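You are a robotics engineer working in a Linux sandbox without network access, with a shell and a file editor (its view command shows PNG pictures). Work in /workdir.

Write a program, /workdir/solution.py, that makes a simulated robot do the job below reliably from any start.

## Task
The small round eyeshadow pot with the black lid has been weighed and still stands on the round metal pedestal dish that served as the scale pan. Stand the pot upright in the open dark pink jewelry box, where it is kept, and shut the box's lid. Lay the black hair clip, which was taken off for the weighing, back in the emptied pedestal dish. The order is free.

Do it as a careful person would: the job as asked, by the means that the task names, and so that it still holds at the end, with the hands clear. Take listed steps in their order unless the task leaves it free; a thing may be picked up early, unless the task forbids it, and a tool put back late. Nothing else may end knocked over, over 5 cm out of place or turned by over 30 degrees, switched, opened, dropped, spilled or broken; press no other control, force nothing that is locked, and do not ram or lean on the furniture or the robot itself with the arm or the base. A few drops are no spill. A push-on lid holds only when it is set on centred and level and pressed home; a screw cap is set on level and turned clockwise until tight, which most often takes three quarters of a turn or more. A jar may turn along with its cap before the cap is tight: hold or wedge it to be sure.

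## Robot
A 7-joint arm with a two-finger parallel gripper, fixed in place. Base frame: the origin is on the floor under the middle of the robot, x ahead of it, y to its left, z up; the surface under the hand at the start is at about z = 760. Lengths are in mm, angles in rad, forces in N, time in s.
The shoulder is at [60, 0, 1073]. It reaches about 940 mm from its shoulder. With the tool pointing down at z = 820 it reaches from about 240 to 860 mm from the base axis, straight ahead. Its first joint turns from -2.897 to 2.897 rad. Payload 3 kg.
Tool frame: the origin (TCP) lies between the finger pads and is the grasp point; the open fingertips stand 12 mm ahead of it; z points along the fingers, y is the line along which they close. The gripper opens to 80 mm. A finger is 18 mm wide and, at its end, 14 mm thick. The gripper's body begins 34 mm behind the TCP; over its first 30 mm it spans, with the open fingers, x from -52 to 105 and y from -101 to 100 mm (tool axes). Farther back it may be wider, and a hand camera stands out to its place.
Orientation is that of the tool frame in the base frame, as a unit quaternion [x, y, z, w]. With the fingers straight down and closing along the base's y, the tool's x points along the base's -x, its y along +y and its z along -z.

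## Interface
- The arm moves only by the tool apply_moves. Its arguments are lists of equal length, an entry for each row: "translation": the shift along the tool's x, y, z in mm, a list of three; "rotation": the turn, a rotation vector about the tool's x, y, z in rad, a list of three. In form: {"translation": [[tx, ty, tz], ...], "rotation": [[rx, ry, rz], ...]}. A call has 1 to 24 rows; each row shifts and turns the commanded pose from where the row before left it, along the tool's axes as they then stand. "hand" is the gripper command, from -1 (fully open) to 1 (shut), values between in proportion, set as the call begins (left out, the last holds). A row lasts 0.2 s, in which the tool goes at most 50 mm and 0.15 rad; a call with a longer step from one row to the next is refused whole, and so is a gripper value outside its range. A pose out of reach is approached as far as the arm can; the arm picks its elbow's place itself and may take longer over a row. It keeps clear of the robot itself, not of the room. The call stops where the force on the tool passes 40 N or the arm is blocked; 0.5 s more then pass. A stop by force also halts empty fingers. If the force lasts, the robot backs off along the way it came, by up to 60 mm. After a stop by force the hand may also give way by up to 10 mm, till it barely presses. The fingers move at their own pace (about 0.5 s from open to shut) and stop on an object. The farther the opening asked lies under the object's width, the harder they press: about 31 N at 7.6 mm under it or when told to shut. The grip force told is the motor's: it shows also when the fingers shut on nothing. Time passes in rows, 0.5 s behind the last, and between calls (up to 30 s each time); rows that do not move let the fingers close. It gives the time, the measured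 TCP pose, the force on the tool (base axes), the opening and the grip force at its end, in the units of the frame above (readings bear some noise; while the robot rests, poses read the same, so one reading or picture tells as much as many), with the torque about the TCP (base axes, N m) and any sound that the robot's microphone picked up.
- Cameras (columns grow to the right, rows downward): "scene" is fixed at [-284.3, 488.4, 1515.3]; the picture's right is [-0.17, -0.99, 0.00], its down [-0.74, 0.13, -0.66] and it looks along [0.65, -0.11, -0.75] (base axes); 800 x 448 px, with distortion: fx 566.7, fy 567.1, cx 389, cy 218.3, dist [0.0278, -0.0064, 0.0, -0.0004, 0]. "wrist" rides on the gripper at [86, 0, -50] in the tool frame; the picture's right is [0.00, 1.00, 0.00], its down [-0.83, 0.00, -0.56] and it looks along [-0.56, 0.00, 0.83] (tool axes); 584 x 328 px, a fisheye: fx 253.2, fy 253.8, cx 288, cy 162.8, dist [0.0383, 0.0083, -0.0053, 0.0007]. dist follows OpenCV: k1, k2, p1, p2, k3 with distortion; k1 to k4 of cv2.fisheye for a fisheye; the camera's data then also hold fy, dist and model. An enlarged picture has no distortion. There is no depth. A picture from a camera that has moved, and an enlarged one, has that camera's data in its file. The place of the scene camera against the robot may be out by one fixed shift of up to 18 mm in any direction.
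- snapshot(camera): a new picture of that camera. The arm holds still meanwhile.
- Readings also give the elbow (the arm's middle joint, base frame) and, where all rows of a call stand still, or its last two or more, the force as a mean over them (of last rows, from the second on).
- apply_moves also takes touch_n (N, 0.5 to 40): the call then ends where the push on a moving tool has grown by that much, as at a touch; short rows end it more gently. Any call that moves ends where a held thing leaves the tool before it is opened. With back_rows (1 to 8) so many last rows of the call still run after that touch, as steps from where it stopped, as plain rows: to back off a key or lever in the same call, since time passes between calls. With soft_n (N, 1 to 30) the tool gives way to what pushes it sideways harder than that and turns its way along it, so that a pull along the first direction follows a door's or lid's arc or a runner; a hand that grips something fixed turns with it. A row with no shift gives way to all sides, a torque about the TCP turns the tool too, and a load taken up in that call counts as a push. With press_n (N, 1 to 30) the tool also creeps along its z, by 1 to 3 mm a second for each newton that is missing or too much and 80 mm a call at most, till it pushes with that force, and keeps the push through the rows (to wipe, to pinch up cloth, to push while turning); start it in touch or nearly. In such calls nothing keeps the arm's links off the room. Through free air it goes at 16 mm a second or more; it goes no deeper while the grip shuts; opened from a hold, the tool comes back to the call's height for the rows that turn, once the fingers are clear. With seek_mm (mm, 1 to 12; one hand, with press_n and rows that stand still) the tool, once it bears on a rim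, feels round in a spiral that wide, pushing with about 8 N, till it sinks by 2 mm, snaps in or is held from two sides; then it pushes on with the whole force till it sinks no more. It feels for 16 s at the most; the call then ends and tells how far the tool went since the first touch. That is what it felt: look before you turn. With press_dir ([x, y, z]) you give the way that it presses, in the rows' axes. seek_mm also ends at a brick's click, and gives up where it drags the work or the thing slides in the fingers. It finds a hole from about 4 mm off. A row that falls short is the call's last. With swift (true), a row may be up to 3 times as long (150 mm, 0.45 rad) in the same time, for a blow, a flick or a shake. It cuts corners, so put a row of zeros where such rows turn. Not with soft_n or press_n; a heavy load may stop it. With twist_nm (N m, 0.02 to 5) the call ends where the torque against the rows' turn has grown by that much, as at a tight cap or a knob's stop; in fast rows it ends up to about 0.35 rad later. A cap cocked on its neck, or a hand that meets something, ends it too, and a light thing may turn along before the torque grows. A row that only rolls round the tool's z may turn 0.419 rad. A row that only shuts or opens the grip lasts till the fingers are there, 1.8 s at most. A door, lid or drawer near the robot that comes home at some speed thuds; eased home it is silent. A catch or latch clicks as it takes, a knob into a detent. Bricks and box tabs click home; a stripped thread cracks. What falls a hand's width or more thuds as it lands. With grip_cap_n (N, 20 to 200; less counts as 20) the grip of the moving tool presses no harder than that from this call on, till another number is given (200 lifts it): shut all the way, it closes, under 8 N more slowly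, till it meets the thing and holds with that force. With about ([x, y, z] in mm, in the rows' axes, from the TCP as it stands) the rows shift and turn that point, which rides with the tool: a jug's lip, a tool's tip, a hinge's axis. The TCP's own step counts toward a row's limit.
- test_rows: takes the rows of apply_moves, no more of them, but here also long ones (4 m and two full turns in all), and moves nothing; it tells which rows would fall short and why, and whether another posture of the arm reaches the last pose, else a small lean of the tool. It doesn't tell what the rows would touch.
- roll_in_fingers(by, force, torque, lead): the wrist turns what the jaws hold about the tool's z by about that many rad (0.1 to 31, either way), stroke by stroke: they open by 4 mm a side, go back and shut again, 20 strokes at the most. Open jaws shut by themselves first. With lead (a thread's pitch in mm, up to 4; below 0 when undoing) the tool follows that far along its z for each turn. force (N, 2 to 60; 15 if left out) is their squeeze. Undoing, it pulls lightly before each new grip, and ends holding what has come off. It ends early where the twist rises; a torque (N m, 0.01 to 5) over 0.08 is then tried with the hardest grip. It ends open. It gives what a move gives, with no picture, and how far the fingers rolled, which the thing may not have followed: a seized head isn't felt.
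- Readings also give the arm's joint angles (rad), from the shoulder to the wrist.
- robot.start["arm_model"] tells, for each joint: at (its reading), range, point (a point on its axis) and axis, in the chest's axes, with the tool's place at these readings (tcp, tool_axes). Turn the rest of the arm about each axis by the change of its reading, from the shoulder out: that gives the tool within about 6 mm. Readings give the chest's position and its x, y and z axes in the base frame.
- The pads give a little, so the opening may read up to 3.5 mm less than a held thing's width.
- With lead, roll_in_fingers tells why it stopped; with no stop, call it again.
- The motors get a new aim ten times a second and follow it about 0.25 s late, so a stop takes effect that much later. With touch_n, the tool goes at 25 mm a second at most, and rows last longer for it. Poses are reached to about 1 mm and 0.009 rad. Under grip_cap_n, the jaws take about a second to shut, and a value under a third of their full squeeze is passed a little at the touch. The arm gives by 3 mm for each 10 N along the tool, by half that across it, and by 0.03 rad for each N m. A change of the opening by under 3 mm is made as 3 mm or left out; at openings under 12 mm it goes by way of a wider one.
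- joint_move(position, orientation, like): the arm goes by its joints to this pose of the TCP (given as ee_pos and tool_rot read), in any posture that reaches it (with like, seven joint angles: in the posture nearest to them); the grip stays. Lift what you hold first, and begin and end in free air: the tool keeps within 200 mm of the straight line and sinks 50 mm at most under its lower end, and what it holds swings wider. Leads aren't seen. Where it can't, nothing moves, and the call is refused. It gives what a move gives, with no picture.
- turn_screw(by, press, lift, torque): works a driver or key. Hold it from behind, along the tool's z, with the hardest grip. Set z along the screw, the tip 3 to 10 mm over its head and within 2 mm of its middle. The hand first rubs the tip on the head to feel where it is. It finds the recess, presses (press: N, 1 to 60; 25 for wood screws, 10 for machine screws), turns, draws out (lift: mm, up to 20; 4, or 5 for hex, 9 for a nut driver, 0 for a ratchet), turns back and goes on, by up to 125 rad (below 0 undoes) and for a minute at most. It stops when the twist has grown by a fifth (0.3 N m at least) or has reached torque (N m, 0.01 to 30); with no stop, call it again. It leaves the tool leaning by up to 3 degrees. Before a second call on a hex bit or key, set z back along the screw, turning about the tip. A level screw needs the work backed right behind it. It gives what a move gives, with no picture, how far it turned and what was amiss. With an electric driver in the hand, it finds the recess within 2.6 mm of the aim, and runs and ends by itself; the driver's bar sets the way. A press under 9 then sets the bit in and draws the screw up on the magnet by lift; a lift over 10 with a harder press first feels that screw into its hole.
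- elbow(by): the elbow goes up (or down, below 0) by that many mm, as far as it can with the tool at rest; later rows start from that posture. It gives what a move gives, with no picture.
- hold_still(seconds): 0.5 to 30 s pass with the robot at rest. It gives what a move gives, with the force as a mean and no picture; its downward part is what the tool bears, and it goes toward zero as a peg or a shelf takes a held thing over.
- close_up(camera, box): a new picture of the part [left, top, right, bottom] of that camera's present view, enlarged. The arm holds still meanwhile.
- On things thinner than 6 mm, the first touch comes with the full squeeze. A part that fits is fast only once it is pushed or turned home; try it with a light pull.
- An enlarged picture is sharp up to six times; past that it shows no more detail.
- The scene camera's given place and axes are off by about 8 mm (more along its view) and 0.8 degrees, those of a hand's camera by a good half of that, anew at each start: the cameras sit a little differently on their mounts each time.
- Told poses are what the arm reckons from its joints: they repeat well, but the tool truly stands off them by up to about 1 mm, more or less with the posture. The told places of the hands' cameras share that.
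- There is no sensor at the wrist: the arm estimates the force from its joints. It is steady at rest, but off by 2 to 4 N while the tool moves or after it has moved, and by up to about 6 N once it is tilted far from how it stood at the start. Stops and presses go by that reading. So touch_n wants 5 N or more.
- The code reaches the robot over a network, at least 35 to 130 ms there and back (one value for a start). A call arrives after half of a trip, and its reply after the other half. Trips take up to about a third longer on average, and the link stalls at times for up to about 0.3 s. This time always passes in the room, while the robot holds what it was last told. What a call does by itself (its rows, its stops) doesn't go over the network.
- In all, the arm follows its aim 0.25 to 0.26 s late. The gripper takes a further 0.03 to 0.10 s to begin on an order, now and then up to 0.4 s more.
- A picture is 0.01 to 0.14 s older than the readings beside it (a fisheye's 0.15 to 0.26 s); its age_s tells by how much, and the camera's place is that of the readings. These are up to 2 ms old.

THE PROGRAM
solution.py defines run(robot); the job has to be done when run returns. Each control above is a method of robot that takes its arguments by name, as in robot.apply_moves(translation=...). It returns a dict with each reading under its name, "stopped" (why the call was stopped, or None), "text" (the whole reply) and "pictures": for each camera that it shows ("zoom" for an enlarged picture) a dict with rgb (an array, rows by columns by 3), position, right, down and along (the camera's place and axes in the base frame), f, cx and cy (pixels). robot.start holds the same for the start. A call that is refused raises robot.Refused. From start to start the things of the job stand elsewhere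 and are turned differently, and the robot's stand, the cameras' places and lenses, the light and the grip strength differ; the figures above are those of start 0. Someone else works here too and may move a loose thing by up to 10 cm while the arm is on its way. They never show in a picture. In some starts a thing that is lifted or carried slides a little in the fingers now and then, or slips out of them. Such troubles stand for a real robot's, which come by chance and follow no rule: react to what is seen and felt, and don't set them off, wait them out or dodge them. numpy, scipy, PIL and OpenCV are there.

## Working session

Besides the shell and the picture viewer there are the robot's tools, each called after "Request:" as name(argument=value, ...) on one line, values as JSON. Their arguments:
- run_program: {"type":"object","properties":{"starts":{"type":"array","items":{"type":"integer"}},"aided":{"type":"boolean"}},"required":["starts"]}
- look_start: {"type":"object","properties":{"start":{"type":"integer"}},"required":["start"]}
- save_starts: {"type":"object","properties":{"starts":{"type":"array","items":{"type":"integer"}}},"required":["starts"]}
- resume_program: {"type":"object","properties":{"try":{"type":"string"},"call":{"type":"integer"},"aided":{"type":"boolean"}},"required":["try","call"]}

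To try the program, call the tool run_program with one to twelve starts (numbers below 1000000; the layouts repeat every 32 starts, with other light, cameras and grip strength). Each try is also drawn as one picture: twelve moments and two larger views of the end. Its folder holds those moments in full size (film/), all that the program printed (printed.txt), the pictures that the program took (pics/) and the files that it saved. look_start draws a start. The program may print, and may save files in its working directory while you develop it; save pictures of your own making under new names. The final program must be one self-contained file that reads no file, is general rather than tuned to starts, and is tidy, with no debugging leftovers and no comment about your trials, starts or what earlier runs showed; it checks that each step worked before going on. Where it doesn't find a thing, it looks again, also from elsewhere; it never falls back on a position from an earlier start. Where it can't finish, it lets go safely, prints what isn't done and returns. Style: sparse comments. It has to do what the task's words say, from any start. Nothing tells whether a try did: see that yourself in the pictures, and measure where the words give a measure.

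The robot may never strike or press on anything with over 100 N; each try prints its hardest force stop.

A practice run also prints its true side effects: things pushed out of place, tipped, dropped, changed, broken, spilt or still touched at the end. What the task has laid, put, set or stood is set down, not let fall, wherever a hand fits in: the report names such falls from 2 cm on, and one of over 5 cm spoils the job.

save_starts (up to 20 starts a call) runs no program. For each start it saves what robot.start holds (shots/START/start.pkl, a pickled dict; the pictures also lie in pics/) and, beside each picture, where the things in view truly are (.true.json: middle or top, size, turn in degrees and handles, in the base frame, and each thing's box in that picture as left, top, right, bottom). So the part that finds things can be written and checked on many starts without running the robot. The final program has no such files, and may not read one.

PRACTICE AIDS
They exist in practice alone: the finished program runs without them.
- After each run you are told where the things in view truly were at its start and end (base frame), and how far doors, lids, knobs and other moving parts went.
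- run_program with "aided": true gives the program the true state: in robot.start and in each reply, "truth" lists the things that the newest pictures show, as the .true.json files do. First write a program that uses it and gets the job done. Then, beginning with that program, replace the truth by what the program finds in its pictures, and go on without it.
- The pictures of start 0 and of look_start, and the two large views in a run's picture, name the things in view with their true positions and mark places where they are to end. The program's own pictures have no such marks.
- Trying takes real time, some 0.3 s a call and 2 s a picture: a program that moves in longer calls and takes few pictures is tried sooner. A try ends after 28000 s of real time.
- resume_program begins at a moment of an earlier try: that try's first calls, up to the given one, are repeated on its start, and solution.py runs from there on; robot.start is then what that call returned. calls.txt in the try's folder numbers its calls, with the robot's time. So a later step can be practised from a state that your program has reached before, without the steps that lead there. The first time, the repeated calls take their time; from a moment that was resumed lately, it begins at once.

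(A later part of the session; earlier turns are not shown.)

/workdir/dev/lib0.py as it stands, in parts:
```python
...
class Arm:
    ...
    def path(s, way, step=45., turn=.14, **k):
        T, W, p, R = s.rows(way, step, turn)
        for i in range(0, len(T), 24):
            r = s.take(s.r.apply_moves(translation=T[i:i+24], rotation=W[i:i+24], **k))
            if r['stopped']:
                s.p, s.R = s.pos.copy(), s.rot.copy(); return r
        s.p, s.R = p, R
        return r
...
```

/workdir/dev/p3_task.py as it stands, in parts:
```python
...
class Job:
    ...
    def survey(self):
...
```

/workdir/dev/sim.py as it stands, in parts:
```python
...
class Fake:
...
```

```bash
cd /workdir && ls && ls dev && wc -l dev/*.py && cat dev/p0_head.py dev/p1_motion.py
```

```text
dev
pics
runs
shots
solution.py
start0
aid.py
build_aided.sh
g.png
grid.py
handv.py
lib0.py
m_scene_0.png
m_scene_16.png
m_scene_24.png
m_scene_8.png
m_wrist_0.png
m_wrist_16.png
mont.py
p0_head.py
p1_motion.py
p2_truth.py
p3_task.py
sim.py
summ.py
t_place.py
   12 dev/aid.py
    8 dev/grid.py
   17 dev/handv.py
   66 dev/lib0.py
    9 dev/mont.py
  147 dev/p0_head.py
  258 dev/p1_motion.py
   54 dev/p2_truth.py
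  271 dev/p3_task.py
   49 dev/sim.py
   16 dev/summ.py
   33 dev/t_place.py
  940 total
"""Put the eyeshadow pot in the jewelry box, shut the lid, lay the hair clip in the dish."""
from dataclasses import dataclass, replace
from itertools import product

import cv2
import numpy as np
from scipy import ndimage, optimize
from scipy.spatial.transform import Rotation

# Sizes in mm; heights are above the table.
TABLE = 760.0
BOX_HALF = np.array([65.0, 95.0])
BOX_WALL, BOX_RIM = 5.0, 85.0
HINGE = np.array([-67.0, 0.0, BOX_RIM])
LID_LENGTH, LID_THICK, LID_OPEN = 132.0, 17.0, np.radians(100)
DISH_RADIUS, DISH_RIM, DISH_FLOOR = 65.0, 93.0, 74.0
POT_RADIUS, POT_HEIGHT = 22.5, 25.0
CLIP_LENGTH, CLIP_WIDTH, CLIP_HEIGHT = 52.0, 11.0, 7.0
TIP = 12.0

X, Y, Z = np.eye(3)
DOWN = np.diag([-1.0, 1.0, -1.0])


class Trouble(Exception):
    """A step did not work out."""


# ---------------------------------------------------------------- geometry

def rotation(vector):
    vector = np.asarray(vector, float)
    return Rotation.from_rotvec(vector.reshape(-1, 3)).as_matrix().reshape(vector.shape + (3,))


def turned(axis, angle):
    return rotation(np.multiply.outer(angle, axis))


def wrap(angle):
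    return (angle + np.pi) % (2 * np.pi) - np.pi


def length(vector):
    return np.sqrt(np.einsum('...i,...i', vector, vector))


def heading(angle):
    return np.stack([np.cos(angle), np.sin(angle), np.zeros_like(angle)], -1)


def circle(radius, count):
    return radius * heading(np.arange(count) * 2 * np.pi / count)


def grid(*values):
    return np.array(list(product(*values)), float).T


def hand_axes(yaw, pitch=0.0, roll=0.0):
    """Fingers down at this yaw, then rolled about the hand's x and pitched about its y."""
    return turned(Z, yaw) @ DOWN @ turned(X, roll) @ turned(Y, pitch)


def make_pose(position, axes):
    """A pose is (x, y, z, yaw, lean about x, lean about y), which interpolates well."""
    lean = np.cross(-Z, axes[..., 2])
    size = length(lean)[..., None]
    lean = lean * np.arctan2(size, -axes[..., 2, 2, None]) / np.maximum(size, 1e-9)
    level = rotation(-lean) @ axes @ DOWN
    yaw = np.arctan2(level[..., 1, 0], level[..., 0, 0])[..., None]
    shape = np.broadcast_shapes(np.shape(position)[:-1], yaw.shape[:-1])
    return np.concatenate([np.broadcast_to(part, shape + part.shape[-1:])
                           for part in (np.asarray(position, float), yaw, lean[..., :2])], -1)


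def pose_axes(pose):
    lean = np.concatenate([pose[..., 4:], np.zeros_like(pose[..., :1])], -1)
    return rotation(lean) @ turned(Z, pose[..., 3]) @ DOWN


def shifted(pose, shift):
    pose = np.array(pose)
    pose[..., :3] += shift
    return pose


def between(start, end, steps):
    """Poses from just after start up to end, along the last axis but one."""
    part = np.arange(1, steps + 1)[:, None] / steps
    return start[..., None, :] + part * (end - start)[..., None, :]


def block_distance(points, low, high):
    low, high = np.asarray(low, float), np.asarray(high, float)
    over = np.abs(points - (low + high) / 2) - (high - low) / 2
    return length(np.maximum(over, 0)) + np.minimum(over.max(-1), 0)


@dataclass
class Box:
    """The box's own x points out of its front, its y along the hinge."""
    foot: np.ndarray
    yaw: float
    lid: float = LID_OPEN

    def local(self, points):
        return (points - self.foot) @ turned(Z, self.yaw)

    def world(self, points):
        return np.asarray(points, float) @ turned(Z, self.yaw).T + self.foot

    def on_lid(self, points):
        """From the lid's axes (out from the hinge, along it, through the lid) to the base frame."""
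        return self.world(np.asarray(points, float) @ turned(Y, -self.lid).T + HINGE)

    def body_distance(self, points):
        p, inner = self.local(points), BOX_HALF - BOX_WALL
        solid = block_distance(p, [*-BOX_HALF, 0], [*BOX_HALF, BOX_RIM])
        return np.maximum(solid, -block_distance(p, [*-inner, BOX_WALL], [*inner, 1000]))

    def lid_distance(self, points):
        p = (self.local(points) - HINGE) @ turned(Y, -self.lid)
        slab = block_distance(p, [0, -BOX_HALF[1], 0], [LID_LENGTH, BOX_HALF[1], LID_THICK])
        return np.minimum(slab, block_distance(p, [LID_LENGTH, -21, 6], [LID_LENGTH + 19, 21, 13]))


@dataclass
class Pot:
    centre: np.ndarray
    up: np.ndarray


@dataclass
class Clip:
    centre: np.ndarray
    yaw: float


def dish_distance(foot, points):
    p = points - foot
    p = np.stack([length(p[..., :2]), p[..., 2]], -1)
    bowl = block_distance(p, [-DISH_RADIUS - 1, 55], [DISH_RADIUS + 1, DISH_RIM])
    hollow = np.minimum(p[..., 1] - DISH_FLOOR, (p[..., 1] - DISH_FLOOR + 44 - p[..., 0]) / 1.42)
    return np.minimum(np.maximum(bowl, hollow), block_distance(p, [-42, 0], [42, 55]))


# ---------------------------------------------------------------- the arm's shape and motion

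def outline(x, y, z, radius=3.0, spacing=8.0):
    """Small balls just inside a rectangle that spans these x and y ranges."""
    xs, ys = (np.linspace(a + radius, b - radius, 2 + int((b - a - 2 * radius) / spacing))
              for a, b in (x, y))
    return [(u, v, z, radius) for u, v in product(xs, ys)
            if u in (xs[0], xs[-1]) or v in (ys[0], ys[-1])]


def finger_balls(gap):
    balls = []
    for z, inner, outer in ((9, 0, 14), (3, 0, 14), (-3, 0, 15), (-12, 8, 20), (-21, 12, 26), (-30, 12, 26)):
        balls += outline((-10, 10), (gap / 2 + inner, gap / 2 + outer), z)
    return np.vstack([balls, np.multiply(balls, [1, -1, 1, 1])])


def palm_balls():
    balls = []
    for z, x, y in ((-37, 20, 99), (-45, 23, 102), (-55, 25, 102), (-67, 27, 102),
                    (-80, 30, 104), (-94, 32, 106), (-108, 32, 106)):
        balls += outline((-x, x), (-y, y), z, spacing=8 if z > -60 else 14)
    for z in (-48, -62, -78, -96):
        balls += outline((-53, -28), (-15, 15), z)
    balls += [(x, 0, -93 + (x - 30) * 0.42, 8) for x in range(30, 80, 8)]
    balls += [(92, y, -65, 19) for y in (-5, 5)]
    balls += [(0, 0, z, 47) for z in (-125, -150, -175, -205, -245)]
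    balls += [(0, -50, -132, 32), (0, -78, -128, 26), (0, 60, -122, 12), (0, 85, -120, 14)]
    return np.array(balls, float)


PALM = palm_balls()
# Along the forearm, along the wrist's axis, radius.
FOREARM = np.array([(0, 0, 46), (0, 40, 47), (0, 80, 47), (-45, 88, 40), (-90, 85, 40), (-135, 70, 44),
                    (-175, 40, 56), (-215, 0, 60), (-270, 0, 60), (-330, 0, 65)], float)
NO_LOAD = np.zeros((0, 4))


def hand_balls(gap):
    return np.vstack([PALM, finger_balls(gap)])


def hand_clearance(distance, poses, balls):
    points = poses[..., None, :3] + balls[:, :3] @ np.swapaxes(pose_axes(poses), -1, -2)
    return (distance(points) - balls[:, 3]).min(-1)


def least_change(jacobian, miss):
    normal = jacobian.transpose(0, 2, 1) @ jacobian + 2e-5 * np.eye(6)
    return np.clip((jacobian @ np.linalg.solve(normal, miss[..., None]))[..., 0], -0.6, 0.6)


class Kinematics:
    def __init__(self, start):
        model, chest = start['arm_model'], np.array(start['chest position'])
        self.home, self.range = np.array(model['at']), np.array(model['range'])
        self.points = np.array(model['point']) + chest
        self.axes = np.array(model['axis']) / length(np.array(model['axis']))[:, None]
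        self.tcp = np.array(start['ee_pos'], float)
        self.tool = Rotation.from_quat(start['tool_rot']).as_matrix()

    def forward(self, joints):
        turns = rotation((joints - self.home)[..., None] * self.axes)
        frame, place, points, axes = np.eye(3), self.points[0], [], []
        for i, link in enumerate(np.diff([*self.points, self.tcp], axis=0)):
            frame = frame @ turns[..., i, :, :]
            points.append(np.broadcast_to(place, joints.shape[:-1] + (3,)))
            axes.append(frame @ self.axes[i])
            place = place + frame @ link
        return np.stack(points, -2), np.stack(axes, -2), place, frame @ self.tool

    def follow(self, joints, paths):
        """Joint angles along each path (paths by steps by pose) and whether the arm can follow it."""
        joints, goals = np.tile(joints, (len(paths), 1)), pose_axes(paths)
        able, track = np.ones(len(paths), bool), []
        for step in range(paths.shape[1]):
            for _ in range(4):
                points, axes, tcp, tool = self.forward(joints)
                turn = Rotation.from_matrix(goals[:, step] @ tool.transpose(0, 2, 1)).as_rotvec()
                miss = np.hstack([(paths[:, step, :3] - tcp) / 1000, turn])
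                jac = np.concatenate([np.cross(axes, tcp[:, None] - points) / 1000, axes], -1)
                change = least_change(jac, miss)
                last = np.clip(joints[:, 6] + change[:, 6], *self.range[6]) - joints[:, 6]
                at_end = np.abs(last - change[:, 6]) > 1e-9
                if at_end.any():
                    # With the last joint at its end, the elbow swings round instead.
                    rest = least_change(jac[:, :6], miss - jac[:, 6] * last[:, None])
                    change[at_end] = np.column_stack([rest, last])[at_end]
                joints = joints + change
            able &= length(miss) < 0.003
            track.append(joints)
        track = np.stack(track, 1)
        low, high = self.range[:, 0] + 0.06, self.range[:, 1] - 0.06
        low[[2, 3, 6]], high[[2, 6]] = (-1.1, 0.62, -np.inf), (1.1, np.inf)
        low, high = np.minimum(low, track[:, :1]), np.maximum(high, track[:, :1])
        return track, able & ((track >= low) & (track <= high)).all((1, 2))

    def clearance(self, distance, joints):
        points, axes, _, _ = self.forward(joints)
        centres = points[..., 4:5, :] + FOREARM[:, :2] @ axes[..., 4:6, :]
        return (distance(centres) - FOREARM[:, 2]).min(-1)

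    def bearing(self, pose):
        return np.arctan2(pose[..., 1] - self.points[0, 1], pose[..., 0] - self.points[0, 0])


class Arm:
    def __init__(self, robot):
        self.robot, self.model = robot, Kinematics(robot.start)
        self.pose, self.load = None, NO_LOAD
        self.note(robot.start)

    def note(self, reply, aim=None):
        self.joints, self.gap = np.array(reply['joint angles']), reply['finger_gap']
        self.position = np.array(reply['ee_pos'], float)
        self.axes = Rotation.from_quat(reply['tool_rot']).as_matrix()
        self.pose = make_pose(self.position, self.axes)
        if aim is not None:
            off = Rotation.from_matrix(self.axes.T @ pose_axes(aim)).magnitude()
            if length(aim[:3] - self.position) < 1.2 and off < 0.01:
                self.pose = aim
        return reply

    def move(self, poses, step=40.0, **options):
        """Goes through the poses; returns the last reply, whose 'arrived' tells if it got there."""
        poses = np.array(poses, float).reshape(-1, 6)
        poses[:, 3] -= 2 * np.pi * np.round((poses[0, 3] - self.pose[3]) / (2 * np.pi))
        path = [self.pose]
        for pose in poses:
            change = pose - path[-1]
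            steps = max(length(change[:3]) / step, length(change[3:]) / 0.13)
            if steps > 1e-6 or len(poses) == 1:
                path.extend(between(path[-1], pose, int(steps) + 1))
        path = np.array(path + path[-1:] * (len(path) == 1))
        axes = pose_axes(path)
        shifts = np.einsum('nij,ni->nj', axes[:-1], np.diff(path[:, :3], axis=0))
        turns = Rotation.from_matrix(axes[:-1].transpose(0, 2, 1) @ axes[1:]).as_rotvec()
        for first in range(0, len(shifts), 24):
            rows = slice(first, first + 24)
            reply = self.robot.apply_moves(translation=shifts[rows].tolist(),
                                           rotation=turns[rows].tolist(), **options)
            arrived = not reply['stopped'] and 'out of reach' not in reply['text']
            self.note(reply, path[1:][rows][-1] if arrived else None)
            if not arrived:
                break
        return {**reply, 'arrived': arrived}

    def set_gap(self, gap):
        still = [[0.0, 0.0, 0.0]] * 3
        self.note(self.robot.apply_moves(translation=still, rotation=still, hand=1 - gap / 40), self.pose)
        return self.gap

    def unwound(self, strokes):
        """Gives each stroke the whole turns that keep the last joint inside its range."""
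        first = strokes[:, 0]
        swing = wrap(self.model.bearing(first) - self.model.bearing(self.pose))
        last = self.joints[6] + swing - (first[:, 3] - self.pose[3])
        strokes = strokes.copy()
        turns = np.round((last - self.model.range[6].mean()) / (2 * np.pi))
        strokes[..., 3] += 2 * np.pi * turns[:, None]
        return strokes

    def route(self, room, stroke, margin=18.0):
        """The lowest short way to the stroke's first pose that the arm can go, or None."""
        goal, balls = stroke[0], np.vstack([PALM, finger_balls(self.gap), self.load])
        middle = (self.pose + goal) / 2
        ways = [np.vstack([self.pose, between(self.pose, goal, 4)])]
        costs = [0.0]
        for height, side in product((120, 160, 210, 270, 320), [0 * X, *circle(130, 8), *circle(260, 8)]):
            way = np.array([self.pose, self.pose, shifted(middle, side), goal, goal])
            way[1:4, 2] = np.maximum(way[1:4, 2], TABLE + height)
            ways.append(way)
            costs.append(length(np.diff(way[:, :3], axis=0)).sum() + 3 * height * (len(self.load) > 0))
        ways = np.array(ways)[np.argsort(costs)]
        ends = hand_clearance(room, np.array([self.pose, goal]), balls)
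        for some in np.array_split(ways, [1, 8, 24, 48]):
            paths = np.concatenate([between(some[:, i], some[:, i + 1], steps)
                                    for i, steps in enumerate((6, 14, 14, 6))], 1)
            away = length(paths[:, :, None, :3] - [self.pose[:3], goal[:3]])
            need = np.minimum(margin, (ends - 1.5 + 0.04 * away).min(-1))
            whole = np.concatenate([paths, np.broadcast_to(stroke, (len(some),) + stroke.shape)], 1)
            track, able = self.model.follow(self.joints, whole)
            forearm = self.model.clearance(room, track[:, :paths.shape[1]])
            able &= forearm.min(1) > min(2.0, self.model.clearance(room, self.joints) - 1)
            for i in np.flatnonzero(able):
                if (hand_clearance(room, paths[i], balls) > need[i]).all():
                    return some[i]
        return None

    def rank(self, task, count=12):
        """The task's best strokes by cost and clearance, as (cost, index) pairs."""
        best, order = [], np.argsort(task.costs, kind='stable')
        strokes = self.unwound(task.strokes)
        rooms = task.rooms * (strokes.shape[1] // len(task.rooms))
        for first in range(0, len(order), 300):
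            some = order[first:first + 300]
            if len(best) >= count and task.costs[some[0]] > best[count - 1][0]:
                break
            clear = np.full(len(some), np.inf)
            for step in reversed(range(len(rooms))):
                clear = np.minimum(clear, hand_clearance(rooms[step], strokes[some, step], task.balls))
                some, clear = some[clear > task.least], clear[clear > task.least]
                if not len(some):
                    break
            else:
                paths = np.concatenate([between(self.pose, strokes[some, 0], 6), strokes[some, 1:]], 1)
                track, able = self.model.follow(self.joints, paths)
                track = track[:, 5:]
                forearm = np.min([self.model.clearance(room, track[:, step])
                                  for step, room in enumerate(rooms)], 0)
                stretch = np.maximum(0.95 - track[..., 3].min(1), 0)
                twist = np.maximum(np.abs(track[..., 2]).max(1) - 0.4, 0)
                total = (task.costs[some] + 10 * np.maximum(1 - clear / task.want, 0)
                         + 10 * np.maximum(1 - forearm / 20, 0) + 10 * (stretch + twist))
                able &= forearm > 3
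                best = sorted(best + list(zip(total[able], some[able])))
        return best[:count]

    def approach(self, room, task):
        """Travels to the start of the task's best stroke and returns its index."""
        for _, index in self.rank(task):
            way = self.route(room, self.unwound(task.strokes[index][None])[0])
            if way is not None:
                reply = self.move(way, step=28.0 if len(self.load) else 40.0)
                if not reply['arrived']:
                    raise Trouble(f'the arm stopped on its way ({reply["stopped"] or "out of reach"})')
                return index
        raise Trouble('there is no clear way for the hand')


@dataclass
class Task:
    """Ways to do a step: strokes (ways by poses), their costs, and the clearance that they need."""
    strokes: np.ndarray
    costs: np.ndarray
    rooms: list
    balls: np.ndarray
    least: float
    want: float


@dataclass
class Room:
    """Distance from points to what the hand must not hit."""
    box: Box = None
    dish: np.ndarray = None
    floor: float = TABLE

    def __call__(self, points):
        distance = points[..., 2] - self.floor
        if self.box is not None:
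            distance = np.minimum(distance, self.box.body_distance(points))
            distance = np.minimum(distance, self.box.lid_distance(points))
        if self.dish is not None:
            distance = np.minimum(distance, dish_distance(self.dish, points))
        return distance
```

```bash
cd /workdir && cat dev/p3_task.py
```

```text
# ---------------------------------------------------------------- ways to do each step

POT_GAP, POT_GRIP, CLIP_GAP = 62.0, 11.0, 36.0
PITCHES = np.radians([0, -7, 7, -14, 14, -21, 21])


def from_above(poses, *heights):
    return np.stack([shifted(poses, height * Z) for height in heights], 1)


def turn_cost(arm, poses):
    return np.abs(arm.unwound(poses[:, None])[:, 0, 3] - arm.pose[3])


def viewing(arm, room, target, height, yaw=None):
    """Hand poses this high over the table from which its camera sees the target."""
    turn, pitch, back, rise = grid(np.radians(np.arange(0, 360, 20)), np.radians([0, -15, 15]),
                                   (0, 60, 120), (0, 50, 110))
    place = target * (1, 1, 0) + (TABLE + height + rise)[:, None] * Z
    place -= back[:, None] * heading(turn)
    poses = make_pose(place, hand_axes(turn, pitch))
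    costs = 2 * turn_cost(arm, poses) if yaw is None else 20 * np.abs(wrap(turn - yaw))
    costs = costs + 20 * np.abs(pitch) + back / 12 + rise / 10
    return Task(poses[:, None], costs, [room], np.vstack([hand_balls(arm.gap), arm.load]), 15, 30)


def pot_hold(axes):
    """Where an upright pot sits in the hand when it is taken with these hand axes."""
    inverse = np.swapaxes(axes, -1, -2)
    return Pot(inverse @ Z * (POT_GRIP - TIP - POT_HEIGHT / 2), inverse @ Z)


def pot_gripping(arm, room, pot, pitch_costs):
    yaw, which = grid(np.radians(np.arange(0, 360, 10)), range(len(PITCHES)))
    pitch = PITCHES[which.astype(int)]
    poses = make_pose(pot.centre + (POT_HEIGHT / 2 + TIP - POT_GRIP) * Z, hand_axes(yaw, pitch))
    costs = pitch_costs[which.astype(int)] + turn_cost(arm, poses)
    return Task(from_above(poses, 75, 50, 25, 0), costs, [room], hand_balls(POT_GAP), 2.5, 8)


def pot_setting(room, held, pitches):
    """The hand is longer than the box, so it rolls until one end dips in and the pot's edge is down."""
    box = room.box
    flip, roll, pitch, out, along, drop = grid(
        (0, np.pi), np.radians([0, -10, 10, -14, 14, -18, 18]), pitches,
        (-28, -14, 0, 10, 20, 30), (30, 36, 42, 47), (0, 3, 6, 9, 12, 16, 22, 30))
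    axes = hand_axes(box.yaw + flip, pitch, roll)
    tilt = np.arccos(np.clip((axes @ held.up)[:, 2], -1, 1))
    height = POT_RADIUS * np.sin(tilt) + POT_HEIGHT / 2 * np.cos(tilt) + drop
    side = np.where(roll * np.cos(flip) > 0, -1, 1)
    centre = box.world(np.stack([out, along * side, BOX_WALL + height], -1))
    poses = make_pose(centre - axes @ held.centre, axes)
    fall = height - POT_HEIGHT / 2
    costs = (fall + drop) / 2 + 2 * np.maximum(fall - 15, 0) + 100 * np.maximum(tilt - 0.37, 0)
    return Task(from_above(poses, 110, 70, 30, 0), costs, [room], hand_balls(55), 3, 6)


def lid_pushing(arm, room):
    """Shut fingers go behind the lid's free edge and follow its arc."""
    box = room.box
    yaw, lean, along = grid(np.radians(np.arange(0, 360, 20)) + box.yaw, np.radians([0, 15, 28, 36, 44]),
                            (0, -45, 45, -75, 75, 0.1))
    out = np.where(along == 0.1, LID_LENGTH + 5, LID_LENGTH - 17 + 7 * lean)
    outward = np.cross(heading(arm.model.bearing(box.foot)), Z)
    axes = turned(outward, lean) @ hand_axes(yaw)
    boxes = [replace(box, lid=angle) for angle in np.linspace(box.lid, max(box.lid - 1.0, 0.1), 6)]
    steps, fingers = [], finger_balls(0)
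    for state in boxes:
        spots = np.column_stack([out, along, np.full(len(yaw), LID_THICK + 45)])
        poses = make_pose(state.on_lid(spots) - TIP * axes[..., 2], axes)
        normal = state.on_lid(Z) - state.on_lid(0 * Z)
        for _ in range(5):
            poses = shifted(poses, -hand_clearance(state.lid_distance, poses, fingers)[:, None] * normal)
        if not steps:
            behind = shifted(poses, 16 * normal)
            steps = [shifted(behind, 45 * Z), shifted(behind, 22 * Z), behind]
        steps.append(poses)
    steps.append(shifted(steps[-1], 40 * Z))
    rooms = [replace(room, box=state) for state in boxes[:1] * 3 + boxes + boxes[-1:]]
    costs = 12 * lean + np.abs(along) / 25 + 3 * (out > LID_LENGTH) + turn_cost(arm, steps[0])
    return Task(np.stack(steps, 1), costs, rooms, PALM, 6, 20)


def lid_pressing(arm, room):
    yaw, lean, along = grid(np.radians(np.arange(0, 360, 30)) + room.box.yaw, np.radians([0, 10, 20, 30]),
                            (0, -35, 35))
    outward = np.cross(heading(arm.model.bearing(room.box.foot)), Z)
    axes = turned(outward, lean) @ hand_axes(yaw)
    spots = np.column_stack([np.full(len(yaw), LID_LENGTH - 18), along, np.full(len(yaw), LID_THICK)])
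    poses = make_pose(replace(room.box, lid=0.0).on_lid(spots), axes)
    poses = shifted(poses, -TIP * axes[..., 2] + 10 * np.sin(lean)[:, None] * Z)
    costs = 25 * lean + np.abs(along) / 15 + turn_cost(arm, poses)
    return Task(from_above(poses, 70, 25, 0), costs, [room], PALM, 5, 20)


def clip_gripping(arm, room, clip):
    """Across the clip; where there is no room for that, askew, so that it turns into the jaws."""
    flip, skew, pitch, along = grid((0, np.pi), np.radians([0, -10, 10, -20, 20, -30, 30, -40, 40]),
                                    np.radians([0, -12, 12, -24, 24]), (0, -7, 7))
    axes = hand_axes(clip.yaw + flip + skew, pitch)
    tips = (clip.centre + along[:, None] * heading(clip.yaw)) * (1, 1, 0)
    tips[:, 2] = TABLE + 1.5 + 9 * np.sin(np.abs(pitch))
    poses = make_pose(tips - TIP * axes[..., 2], axes)
    costs = 15 * np.abs(skew) + 12 * np.abs(pitch) + np.abs(along) / 3 + turn_cost(arm, poses)
    return Task(from_above(poses, 105, 70, 35, 0), costs, [replace(room, floor=TABLE - 50)],
                hand_balls(CLIP_GAP), 4, 15)


def clip_laying(arm, room, held, grip_axes):
    yaw = np.radians(np.arange(0, 360, 15))
    axes = turned(Z, yaw) @ grip_axes
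    poses = make_pose(room.dish + (DISH_FLOOR + CLIP_HEIGHT / 2) * Z - axes @ held, axes)
    return Task(from_above(poses, 75, 40, 0), turn_cost(arm, poses), [room], PALM, 5, 20)


# ---------------------------------------------------------------- the job

def pot_balls(pot):
    across = np.cross(pot.up, Y)
    ring = circle(POT_RADIUS - 2, 16) @ [across / length(across), Y, Z]
    return np.array([(*(pot.centre + point + side * (POT_HEIGHT / 2 - 2) * pot.up), 3)
                     for point in ring for side in (-1, 1)])


class Job:
    def __init__(self, robot):
        self.arm = Arm(robot)
        self.eyes = Eyes(robot, self.arm)
        self.room = Room()
        self.pot = self.clip = None

    def look_at(self, target, height, yaw=None):
        self.arm.approach(self.room, viewing(self.arm, self.room, target, height, yaw))

    def line_up(self, plan, look):
        """Goes to the start of the best stroke and looks again; returns the corrected stroke."""
        for _ in range(4):
            task = plan()
            index = self.arm.approach(self.room, task)
            look()
            stroke = plan().strokes[index]
            change = stroke[-1] - task.strokes[index, -1]
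            if length(change[:3]) < 8 and abs(wrap(change[3])) < 0.08:
                return stroke
        raise Trouble('the thing does not stay where it was seen')

    def lower(self, stroke, spare=0.0):
        """Follows the stroke down under a touch guard; returns how far above its end the hand stopped."""
        self.arm.move(stroke[0])
        self.arm.move([*stroke[1:-1], shifted(stroke[-1], 5 * Z)], step=10, touch_n=8)['arrived'] \
            and self.arm.move(shifted(stroke[-1], -spare * Z), step=1.5, touch_n=6)
        return self.arm.position[2] - stroke[-1, 2]

    def rise(self, height):
        goal = shifted(self.arm.pose, height * Z)
        for _ in range(4):
            left = goal[2] - self.arm.pose[2]
            if left < 3:
                break
            self.arm.move([shifted(self.arm.pose, min(left, 4) * Z), shifted(self.arm.pose, left * Z)], step=15)

    def see_box(self):
        self.room.box = self.eyes.box(self.room.box)

    def see_dish(self):
        self.room.dish = self.eyes.dish(self.room.dish)

    def see_pot(self):
        self.pot = self.eyes.pot(self.pot)

    def see_clip(self):
        self.clip = self.eyes.clip(self.clip)

    def survey(self):
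        self.room.box, self.room.dish = self.eyes.coarse()
        ahead = self.arm.model.bearing(self.room.dish)
        for turn in (-1.3, 0.2, 1.7):
            self.look_at(self.room.dish, 270, ahead + turn)
            self.see_dish()
        self.see_pot()
        self.look_at(self.room.box.foot, 290)
        self.see_box()

    def move_pot(self):
        arm = self.arm
        pitch_costs = np.full(len(PITCHES), 200.0)
        for i, pitch in enumerate(PITCHES):
            best = arm.rank(pot_setting(self.room, pot_hold(hand_axes(0.0, pitch)), [pitch]), count=1)
            pitch_costs[i] = best[0][0] if best else 200.0
            if pitch_costs.min() < 10:
                break
        print('pitch costs', pitch_costs.round(1))
        arm.set_gap(POT_GAP)
        stroke = self.line_up(lambda: pot_gripping(arm, self.room, self.pot, pitch_costs), self.see_pot)
        print('short', self.lower(stroke))
        print('gap', arm.set_gap(0))
        held = Pot((self.pot.centre - arm.position) @ arm.axes, Z @ arm.axes)
        arm.load = pot_balls(held)
        self.rise(45)
        if arm.gap < 35:
            raise Trouble('the pot is not in the hand')
        pitch = np.arctan2(held.up[0], -held.up[2])
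        stroke = self.line_up(lambda: pot_setting(self.room, held, pitch + np.radians([0, -6, 6])), self.see_box)
        print('set', self.room.box.local(stroke[-1, :3]).round(1), np.degrees(stroke[-1, 3:]).round(1), arm.joints)
        print('short', self.lower(stroke), arm.gap)
        self.eyes.note('before release')
        arm.set_gap(55)
        arm.load = NO_LOAD
        self.eyes.note('after release')
        self.rise(110)
        self.see_pot()

    def shut_lid(self):
        arm = self.arm
        arm.set_gap(0)
        self.look_at(self.room.box.foot, 290)
        self.see_box()
        for _ in range(4):
            if self.room.box.lid < 0.15:
                break
            stroke = self.line_up(lambda: lid_pushing(arm, self.room), self.see_box)
            arm.move(stroke[:3], step=10, touch_n=8)
            print('push', arm.move(stroke[3:], step=8, touch_n=15)['stopped'])
            self.see_box()
        stroke = self.line_up(lambda: lid_pressing(arm, self.room), self.see_box)
        arm.move(stroke[:2])
        reply = arm.move(stroke[2], step=2.5, touch_n=6)
        for _ in range(12):
            print('press', arm.position[2] - stroke[2, 2], reply['ft_force'], 'click' in reply['text'])
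            if 'click' in reply['text'] or reply['ft_force'][2] > 32:
                break
            reply = arm.move(shifted(arm.pose, -2.5 * Z))
        self.rise(60)
        self.see_box()

    def move_clip(self):
        arm = self.arm
        self.see_clip()
        arm.set_gap(CLIP_GAP)
        stroke = self.line_up(lambda: clip_gripping(arm, self.room, self.clip), self.see_clip)
        print('clip', np.degrees(wrap(stroke[-1, 3] - self.clip.yaw)).round(), np.degrees(stroke[-1, 4:]).round())
        print('short', self.lower(stroke))
        print('gap', arm.set_gap(0))
        held, axes = (self.clip.centre - arm.position) @ arm.axes, arm.axes
        arm.load = np.array([(*(held + x * X), 7) for x in range(-24, 25, 8)], float)
        self.rise(40)
        if arm.gap < 4:
            raise Trouble('the clip is not in the hand')
        stroke = self.line_up(lambda: clip_laying(arm, self.room, held, axes), self.see_dish)
        print('short', self.lower(stroke), arm.gap)
        self.eyes.note('before release')
        arm.set_gap(26)
        arm.load = NO_LOAD
        self.rise(80)
        self.see_clip()


def run(robot):
    job = Job(robot)
    job.survey()
    for step in (job.move_pot, job.shut_lid, job.move_clip):
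        for _ in range(3):
            try:
                step()
                break
            except Trouble as trouble:
                print('TROUBLE', trouble)
                job.arm.load = NO_LOAD
                job.rise(60)
                job.eyes.note('trouble')
                job.see_pot(); job.see_box(); job.see_dish()
```

```bash
cd /workdir && cat dev/p2_truth.py dev/sim.py dev/lib0.py dev/build_aided.sh dev/summ.py dev/grid.py
```

```text
import pickle
class Spy:
    def __init__(s, robot):
        s._r = robot; s.start = robot.start; s.T = {}; s.n = 0; s.see(robot.start)
    def see(s, r):
        for t in r.get('truth', []):
            o = s.T.get(t['name'])
            if t['name'] == 'hair clip':
                arm = [x for x in r['truth'] if x['name'] == 'black hair clip arm']
                ref = arm[0] if arm else o
                if ref is None or length(np.subtract(t['centre'], ref['centre'])) > (30 if arm else 110): continue
            if o and t['name'] in ('eyeshadow pot','hair clip','pedestal dish','jewelry box'):
                d = length(np.subtract(t['centre'], o['centre']))
                far = length(np.subtract(t['centre'], r.get('ee_pos', [0,0,0])))
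                if d > 5 and far > 35: print(f'  ** call {s.n} t={r.get("t")} {t["name"]} {o["centre"]} {o["yaw"]} -> {t["centre"]} {t["yaw"]} tilt {t["tilt"]} hand {r.get("ee_pos")}')
            s.T[t['name']] = t
        for l in r['text'].split('\n'):
            if l.startswith(('heard', 'stopped', 'out of')): print(f'  call {s.n}', l[:110])
    def __getattr__(s, k):
        def f(**a):
            r = getattr(s._r, k)(**a); s.n += 1; s.see(r); return r
        return f
class Eyes:
    def __init__(s, robot, arm): s.robot, s.arm, s.k = robot, arm, 0
    def shot(s, tag, target=None, half=None):
        r = s.robot.snapshot(camera='wrist'); pics = [r['pictures']['wrist']]
        if target is not None:
            c = pics[0]; P = (target - c['position']) @ np.array([c['right'], c['down'], c['along']]).T
            th = np.arctan2(length(P[:2]), P[2]); u = np.array([c['cx'], c['cy']]) + c['f']*th*P[:2]/length(P[:2])
            h = c['f']*np.arctan(half/length(P))*1.1
            b = [int(max(0,u[0]-h)), int(max(0,u[1]-h)), int(min(584,u[0]+h)), int(min(328,u[1]+h))]
            if b[2]-b[0] > 20 and b[3]-b[1] > 20: pics.append(s.robot.close_up(camera='wrist', box=b)['pictures']['zoom'])
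        pickle.dump(dict(tag=tag, pics=pics, T=dict(s.robot.T), pos=s.arm.position, axes=s.arm.axes, gap=s.arm.gap, load=s.arm.load), open(f'v{s.k:02d}_{tag}.pkl','wb')); s.k += 1
    def note(s, what):
        T = s.robot.T
        print('  ', what, [(n, T[n]['centre'], T[n]['tilt'], T[n]['foot_top_z']) for n in ('eyeshadow pot', 'eyeshadow pot lid', 'hair clip') if n in T])
    def coarse(s):
        T = s.robot.T
        return true_box(T), np.array([*T['eyeshadow pot']['centre'][:2], TABLE])
    def box(s, near):
        s.shot('box'); T = s.robot.T
        if 'jewelry box' in T:
            y = np.radians(T['jewelry box']['yaw'] - 90); c = np.array(T['jewelry box']['centre']) - 3*heading(y); c[2] = TABLE
            return Box(c, y, np.radians(T['jewelry box lid']['now']))
        return true_box(T)
    def dish(s, near):
        s.shot('dish', near + DISH_RIM*Z, 78); T = s.robot.T
        return np.array([*T.get('pedestal dish', T['clip stand'].get('x') or {'centre': T['clip stand']['top']})['centre'][:2], TABLE])
    def pot(s, near):
        t = s.robot.T['eyeshadow pot']; s.shot('pot', np.array(t['centre']), 78); t = s.robot.T['eyeshadow pot']
        return Pot(np.array(t['centre']) + 2.5*Z, Z)
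    def clip(s, near):
        t = s.robot.T['hair clip']; s.shot('clip', np.array(t['centre']), 50); t = s.robot.T['hair clip']
        return Clip(np.array([*t['centre'][:2], t['centre'][2]-.5]), np.radians(t['yaw']))
import sys,time,pickle,io,contextlib,os; sys.path.insert(0,'dev')
os.environ['OMP_NUM_THREADS']='1'
exec(open('dev/p0_head.py').read()+open('dev/p1_motion.py').read()+open('dev/aid.py').read()+open('dev/p3_task.py').read())
from summ import truth
class Fake:
    def __init__(s,n):
        s.start=pickle.load(open(f'shots/{n%32}/start.pkl','rb')); T=truth(n%32); s.k=Kinematics(s.start)
        s.q=np.array(s.start['joint angles']); s.p=np.array(s.start['ee_pos']); s.R=Rotation.from_quat(s.start['tool_rot']).as_matrix(); s.gap=80.
        s.box=true_box(T); s.dish=np.array([*T['eyeshadow pot']['centre'][:2],760.]); c=T['hair clip']; s.clip=Clip(np.array(c['centre'])-.5*Z,np.radians(c['yaw']))
        if n>=32:
            g=np.random.default_rng(n); s.box.yaw=g.uniform(-3.14,3.14); s.clip.yaw=g.uniform(-3.14,3.14)
            for _ in range(1000):
                c=s.clip.centre+np.r_[g.uniform(-90,90,2),0]
                if length((c-s.dish)[:2])>105 and s.box.body_distance(c)>50 and length(c[:2])>400: s.clip.centre=c; break
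        s.pot=Pot(s.dish+86.5*Z,Z); s.log=[]; s.t=0; s.minf=99
    def apply_moves(s,translation,rotation,hand=None,**k):
        P=[]; txt=''
        for t,w in zip(translation,rotation):
            assert length(np.array(t))<=50 and length(np.array(w))<=.15,(t,w)
            s.p=s.p+s.R@t; s.R=s.R@Rotation.from_rotvec(w).as_matrix(); P.append(make_pose(s.p,s.R))
        tr,ok=s.k.follow(s.q,np.array(P)[None]); s.q=tr[0,-1]; s.t+=.2*len(P)+.5
        if not ok[0]: s.log.append('UNABLE%.2f'%tr[0,:,3].min())
        s.minf=min(s.minf,s.k.clearance(Room(s.box,s.dish),tr[0]).min())
        if hand is not None:
            s.gap=40*(1-hand)
            if hand==1 and length(s.p-s.pot.centre)<20: s.gap=44.
            if hand==1 and length(s.p-s.clip.centre)<20: s.gap=10.
            if s.gap==55: s.pot=Pot(s.p*[1,1,0]+777.5*Z,Z); s.log.append('z%.0f'%(s.p[2]-760))
            if s.gap==26: s.clip=Clip(s.dish+77.5*Z,0)
        if k.get('touch_n')==15: s.box=replace(s.box,lid=.04); s.log.append('lean%.0f'%np.degrees(length(P[-1][4:])))
        if s.gap==0 and s.p[2]<880 and s.box.lid<.1: txt='heard: click'; s.box=replace(s.box,lid=0.)
        return {'stopped':None,'text':txt,'joint angles':s.q,'finger_gap':s.gap,'ee_pos':s.p,'tool_rot':Rotation.from_matrix(s.R).as_quat(),'ft_force':[0,0,0]}
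class Eyes:
    def __init__(s,r,a): s.r=r
    def note(s,w): pass
    def coarse(s): return s.r.box,s.r.dish
    def box(s,n): return s.r.box
    def dish(s,n): return s.r.dish
    def pot(s,n): return s.r.pot
    def clip(s,n): return s.r.clip
def one(n):
    r=Fake(n); t=time.time(); o=io.StringIO()
    with contextlib.redirect_stdout(o): run(r)
    L=o.getvalue().split('\n')
    return f"{n} {' '.join(r.log[:6])} fa{r.minf:.0f} {[l for l in L if l.startswith('clip')][:1]} {set(l for l in L if 'TROUBLE' in l) or ''} {time.time()-t:.0f}s"
if __name__=='__main__':
    from multiprocessing import Pool
    with Pool(2) as p:
        for l in p.imap(one,eval(sys.argv[1])): print(l,flush=True)
import numpy as np, cv2, pickle
from scipy.spatial.transform import Rotation as Rot

def down(yaw):
    return Rot.from_euler('z', yaw).as_matrix() @ np.diag([-1., 1., -1.])

class Arm:
    def __init__(s, robot):
        s.r = robot; s.take(robot.start)
        s.p = s.pos.copy(); s.R = s.rot.copy()
    def take(s, r):
        s.last = r
        if 'ee_pos' in r:
            s.pos = np.array(r['ee_pos'], float); s.rot = Rot.from_quat(r['tool_rot']).as_matrix()
        return r
    def rows(s, way, step=45., turn=.14):
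        p, R = s.p, s.R; T = []; W = []
        for p1, R1 in way:
            p1 = np.array(p1, float); R1 = R if R1 is None else R1
            rv = Rot.from_matrix(R.T @ R1).as_rotvec()
            n = max(1, int(np.ceil(max(np.linalg.norm(p1 - p) / step, np.linalg.norm(rv) / turn))))
            d = (p1 - p) / n
            for i in range(n):
                T.append((R.T @ d).tolist()); W.append((rv / n).tolist())
                R = R @ Rot.from_rotvec(rv / n).as_matrix()
            p = p1
        return T, W, p, R
    def path(s, way, step=45., turn=.14, **k):
        T, W, p, R = s.rows(way, step, turn)
        for i in range(0, len(T), 24):
            r = s.take(s.r.apply_moves(translation=T[i:i+24], rotation=W[i:i+24], **k))
            if r['stopped']:
                s.p, s.R = s.pos.copy(), s.rot.copy(); return r
        s.p, s.R = p, R
        return r
    def go(s, p, R=None, **k):
        return s.path([(p, R)], **k)
    def grip(s, h, n=3, **k):
        return s.take(s.r.apply_moves(translation=[[0,0,0]]*n, rotation=[[0,0,0]]*n, hand=h, **k))

def project(c, P):
    P = np.atleast_2d(P) - np.array(c['position'])
    x, y, z = P @ np.array(c['right']), P @ np.array(c['down']), P @ np.array(c['along'])
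    k = c.get('dist'); fy = c.get('fy', c['f'])
    if c.get('model') == 'fisheye':
        r = np.hypot(x, y) + 1e-9; t = np.arctan2(r, z); t2 = t * t
        g = t * (1 + t2 * (k[0] + t2 * (k[1] + t2 * (k[2] + t2 * k[3])))) / r
        a, b = x * g, y * g
    else:
        a, b = x / z, y / z
        if k is not None:
            r2 = a*a + b*b; g = 1 + r2*(k[0] + r2*(k[1] + r2*k[4]))
            a, b = a*g + 2*k[2]*a*b + k[3]*(r2+2*a*a), b*g + k[2]*(r2+2*b*b) + 2*k[3]*a*b
    return np.stack([c['f'] * a + c['cx'], fy * b + c['cy']], -1)

def zoom(robot, cam, c, P, half):
    u = project(c, P)[0]
    H, W = c['rgb'].shape[:2]
    b = [int(max(0, u[0]-half)), int(max(0, u[1]-half*.6)), int(min(W, u[0]+half)), int(min(H, u[1]+half*.6))]
    return robot.close_up(camera=cam, box=b)
def things(r):
    t = r['truth']
    if isinstance(t, dict): t = t.get('things', t)
    return {a['name']: a for a in t} if isinstance(t, list) else t
def extra(r):
    return [l for l in r['text'].split('\n') if not l.startswith(('t:','ee_pos','tool_rot','ft_','finger_','joint angles','elbow','chest','joints allow'))]
cd /workdir; cat dev/p0_head.py dev/p1_motion.py dev/aid.py dev/p2_truth.py dev/p3_task.py > solution.py
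sed -i 's/job = Job(robot)/job = Job(Spy(robot))/' solution.py
import json,pickle,numpy as np
def truth(s):
    T={}
    for c in('scene','wrist'):
        for t in json.load(open(f'shots/{s}/pics/000_{c}.true.json'))['things']: T.setdefault(t['name'],t)
    return T
if __name__=='__main__':
  for s in range(32):
    T=truth(s)
    p=np.array(T['eyeshadow pot']['centre'][:2]); c=T['hair clip']; l=T['jewelry box lid']
    ax=np.array(l['axis'][:2]); pv=np.array(l['pivot'][:2]); h=np.array(l['handles'][0][:2])
    f=(pv-h)/np.linalg.norm(pv-h); b=pv+f*67
    rad=b/np.linalg.norm(b)
    cc=np.array(c['centre'][:2])
    loc=lambda q:np.round([(q-b)@f,(q-b)@np.array([-f[1],f[0]])]).astype(int)
    print(s,'pot',p.astype(int),'r',int(np.linalg.norm(p)),'box',b.round().astype(int),'r',int(np.linalg.norm(b)),'front-rad',int(np.degrees(np.arctan2(rad[0]*f[1]-rad[1]*f[0],rad@f))),'clip',cc.astype(int),'r',int(np.linalg.norm(cc)),'dish@box',loc(p),'clip@box',loc(cc),'clip-dish',int(np.linalg.norm(cc-p)),l['now'],c['size'],c['foot_top_z'], [n for n in T if n not in('eyeshadow pot','case','jewelry box lid','hair clip','clip stand','eyeshadow pot lid','pedestal dish','black hair clip arm','jewelry box','mirror head')])
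import sys,cv2,numpy as np
# grid.py out cols height files...
out,cols,h=sys.argv[1],int(sys.argv[2]),int(sys.argv[3])
ims=[cv2.imread(f) for f in sys.argv[4:]]
ims=[cv2.resize(i,(int(i.shape[1]*h/i.shape[0]),h),interpolation=cv2.INTER_AREA) for i in ims]
rows=[np.hstack(ims[i:i+cols]) for i in range(0,len(ims),cols)]
W=max(r.shape[1] for r in rows)
cv2.imwrite(out,np.vstack([np.pad(r,((0,0),(0,W-r.shape[1]),(0,0))) for r in rows]))
```

```bash
cd /workdir && cat dev/aid.py && cat > dev/t27.py <<'E'
import sys; sys.path.insert(0,'dev')
from sim import *
import traceback
n=int(sys.argv[1])
r=Fake(n); job=Job(r); job.survey()
print(r.box, r.dish, r.clip)
for step in (job.move_pot, job.shut_lid, job.move_clip):
    try: step()
    except Trouble:
        traceback.print_exc(); print(job.arm.pose.round(2), job.arm.joints.round(2)); break
print(r.log)
E
OMP_NUM_THREADS=1 python3 dev/t27.py 27 2>&1 | tail -30;  OMP_NUM_THREADS=1 python3 dev/t27.py 30 2>&1 | tail -30
```

```text
def things(r):
    return {a['name']: a for a in r['truth']}
def extra(r):
    return [l for l in r['text'].split('\n') if not l.startswith(('t:','ee_pos','tool_rot','ft_','finger_','joint angles','elbow','chest','joints allow'))]
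def true_box(T):
    l=T['jewelry box lid']
    if 'case' in T:
        ax=np.array(l['axis']); pv=np.array(l['pivot']); c=np.array(T['case']['top']); c[2]=760
        return Box(c,np.radians(T['case']['yaw']-90),np.radians(l['now']))
    ax=np.array(l['axis']); ax/=np.linalg.norm(ax); f=np.cross(Z,ax)
    pv=np.array(l['pivot']); c=pv+f*67; c[2]=760
    return Box(c,np.arctan2(f[1],f[0]),np.radians(l['now']))
Traceback (most recent call last):
  File "/workdir/dev/t27.py", line 8, in <module>
    try: step()
         ~~~~^^
  File "<string>", line 638, in shut_lid
  File "<string>", line 556, in line_up
  File "<string>", line 375, in approach
sim.Trouble: there is no clear way for the hand
Box(foot=array([ 34., 759., 760.]), yaw=np.float64(-1.4311699866353502), lid=np.float64(1.7453292519943295)) [392. 449. 760.] Clip(centre=array([375. , 317. , 763.5]), yaw=np.float64(-1.7627825445142729))
pitch costs [  6.4 200.  200.  200.  200.  200.  200. ]
short 0.0
gap 44.0
set [  0.  -37.8  36.7] [98.  -2.5 17.8] [ 1.57350627  0.87870361  0.02054168  1.16224869  0.32245203  1.16047711
 -0.26153838]
short 0.0 44.0
[  34.    759.   1050.      1.75    0.      0.  ] [ 1.67  0.77 -0.11  0.98  0.08  1.4  -0.17]
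['z37']
Traceback (most recent call last):
  File "/workdir/dev/t27.py", line 8, in <module>
    try: step()
         ~~~~^^
  File "<string>", line 611, in move_pot
  File "<string>", line 556, in line_up
  File "<string>", line 375, in approach
sim.Trouble: there is no clear way for the hand
Box(foot=array([559., 598., 760.]), yaw=np.float64(-4.049163864626845), lid=np.float64(1.7453292519943295)) [607.  90. 760.] Clip(centre=array([533. , 331. , 763.5]), yaw=np.float64(-1.0122909661567112))
pitch costs [  8.4 200.  200.  200.  200.  200.  200. ]
[ 559.    598.   1050.      1.75    0.      0.  ] [ 0.97  0.94 -0.23  0.69  0.19  1.52 -0.92]
[]
```

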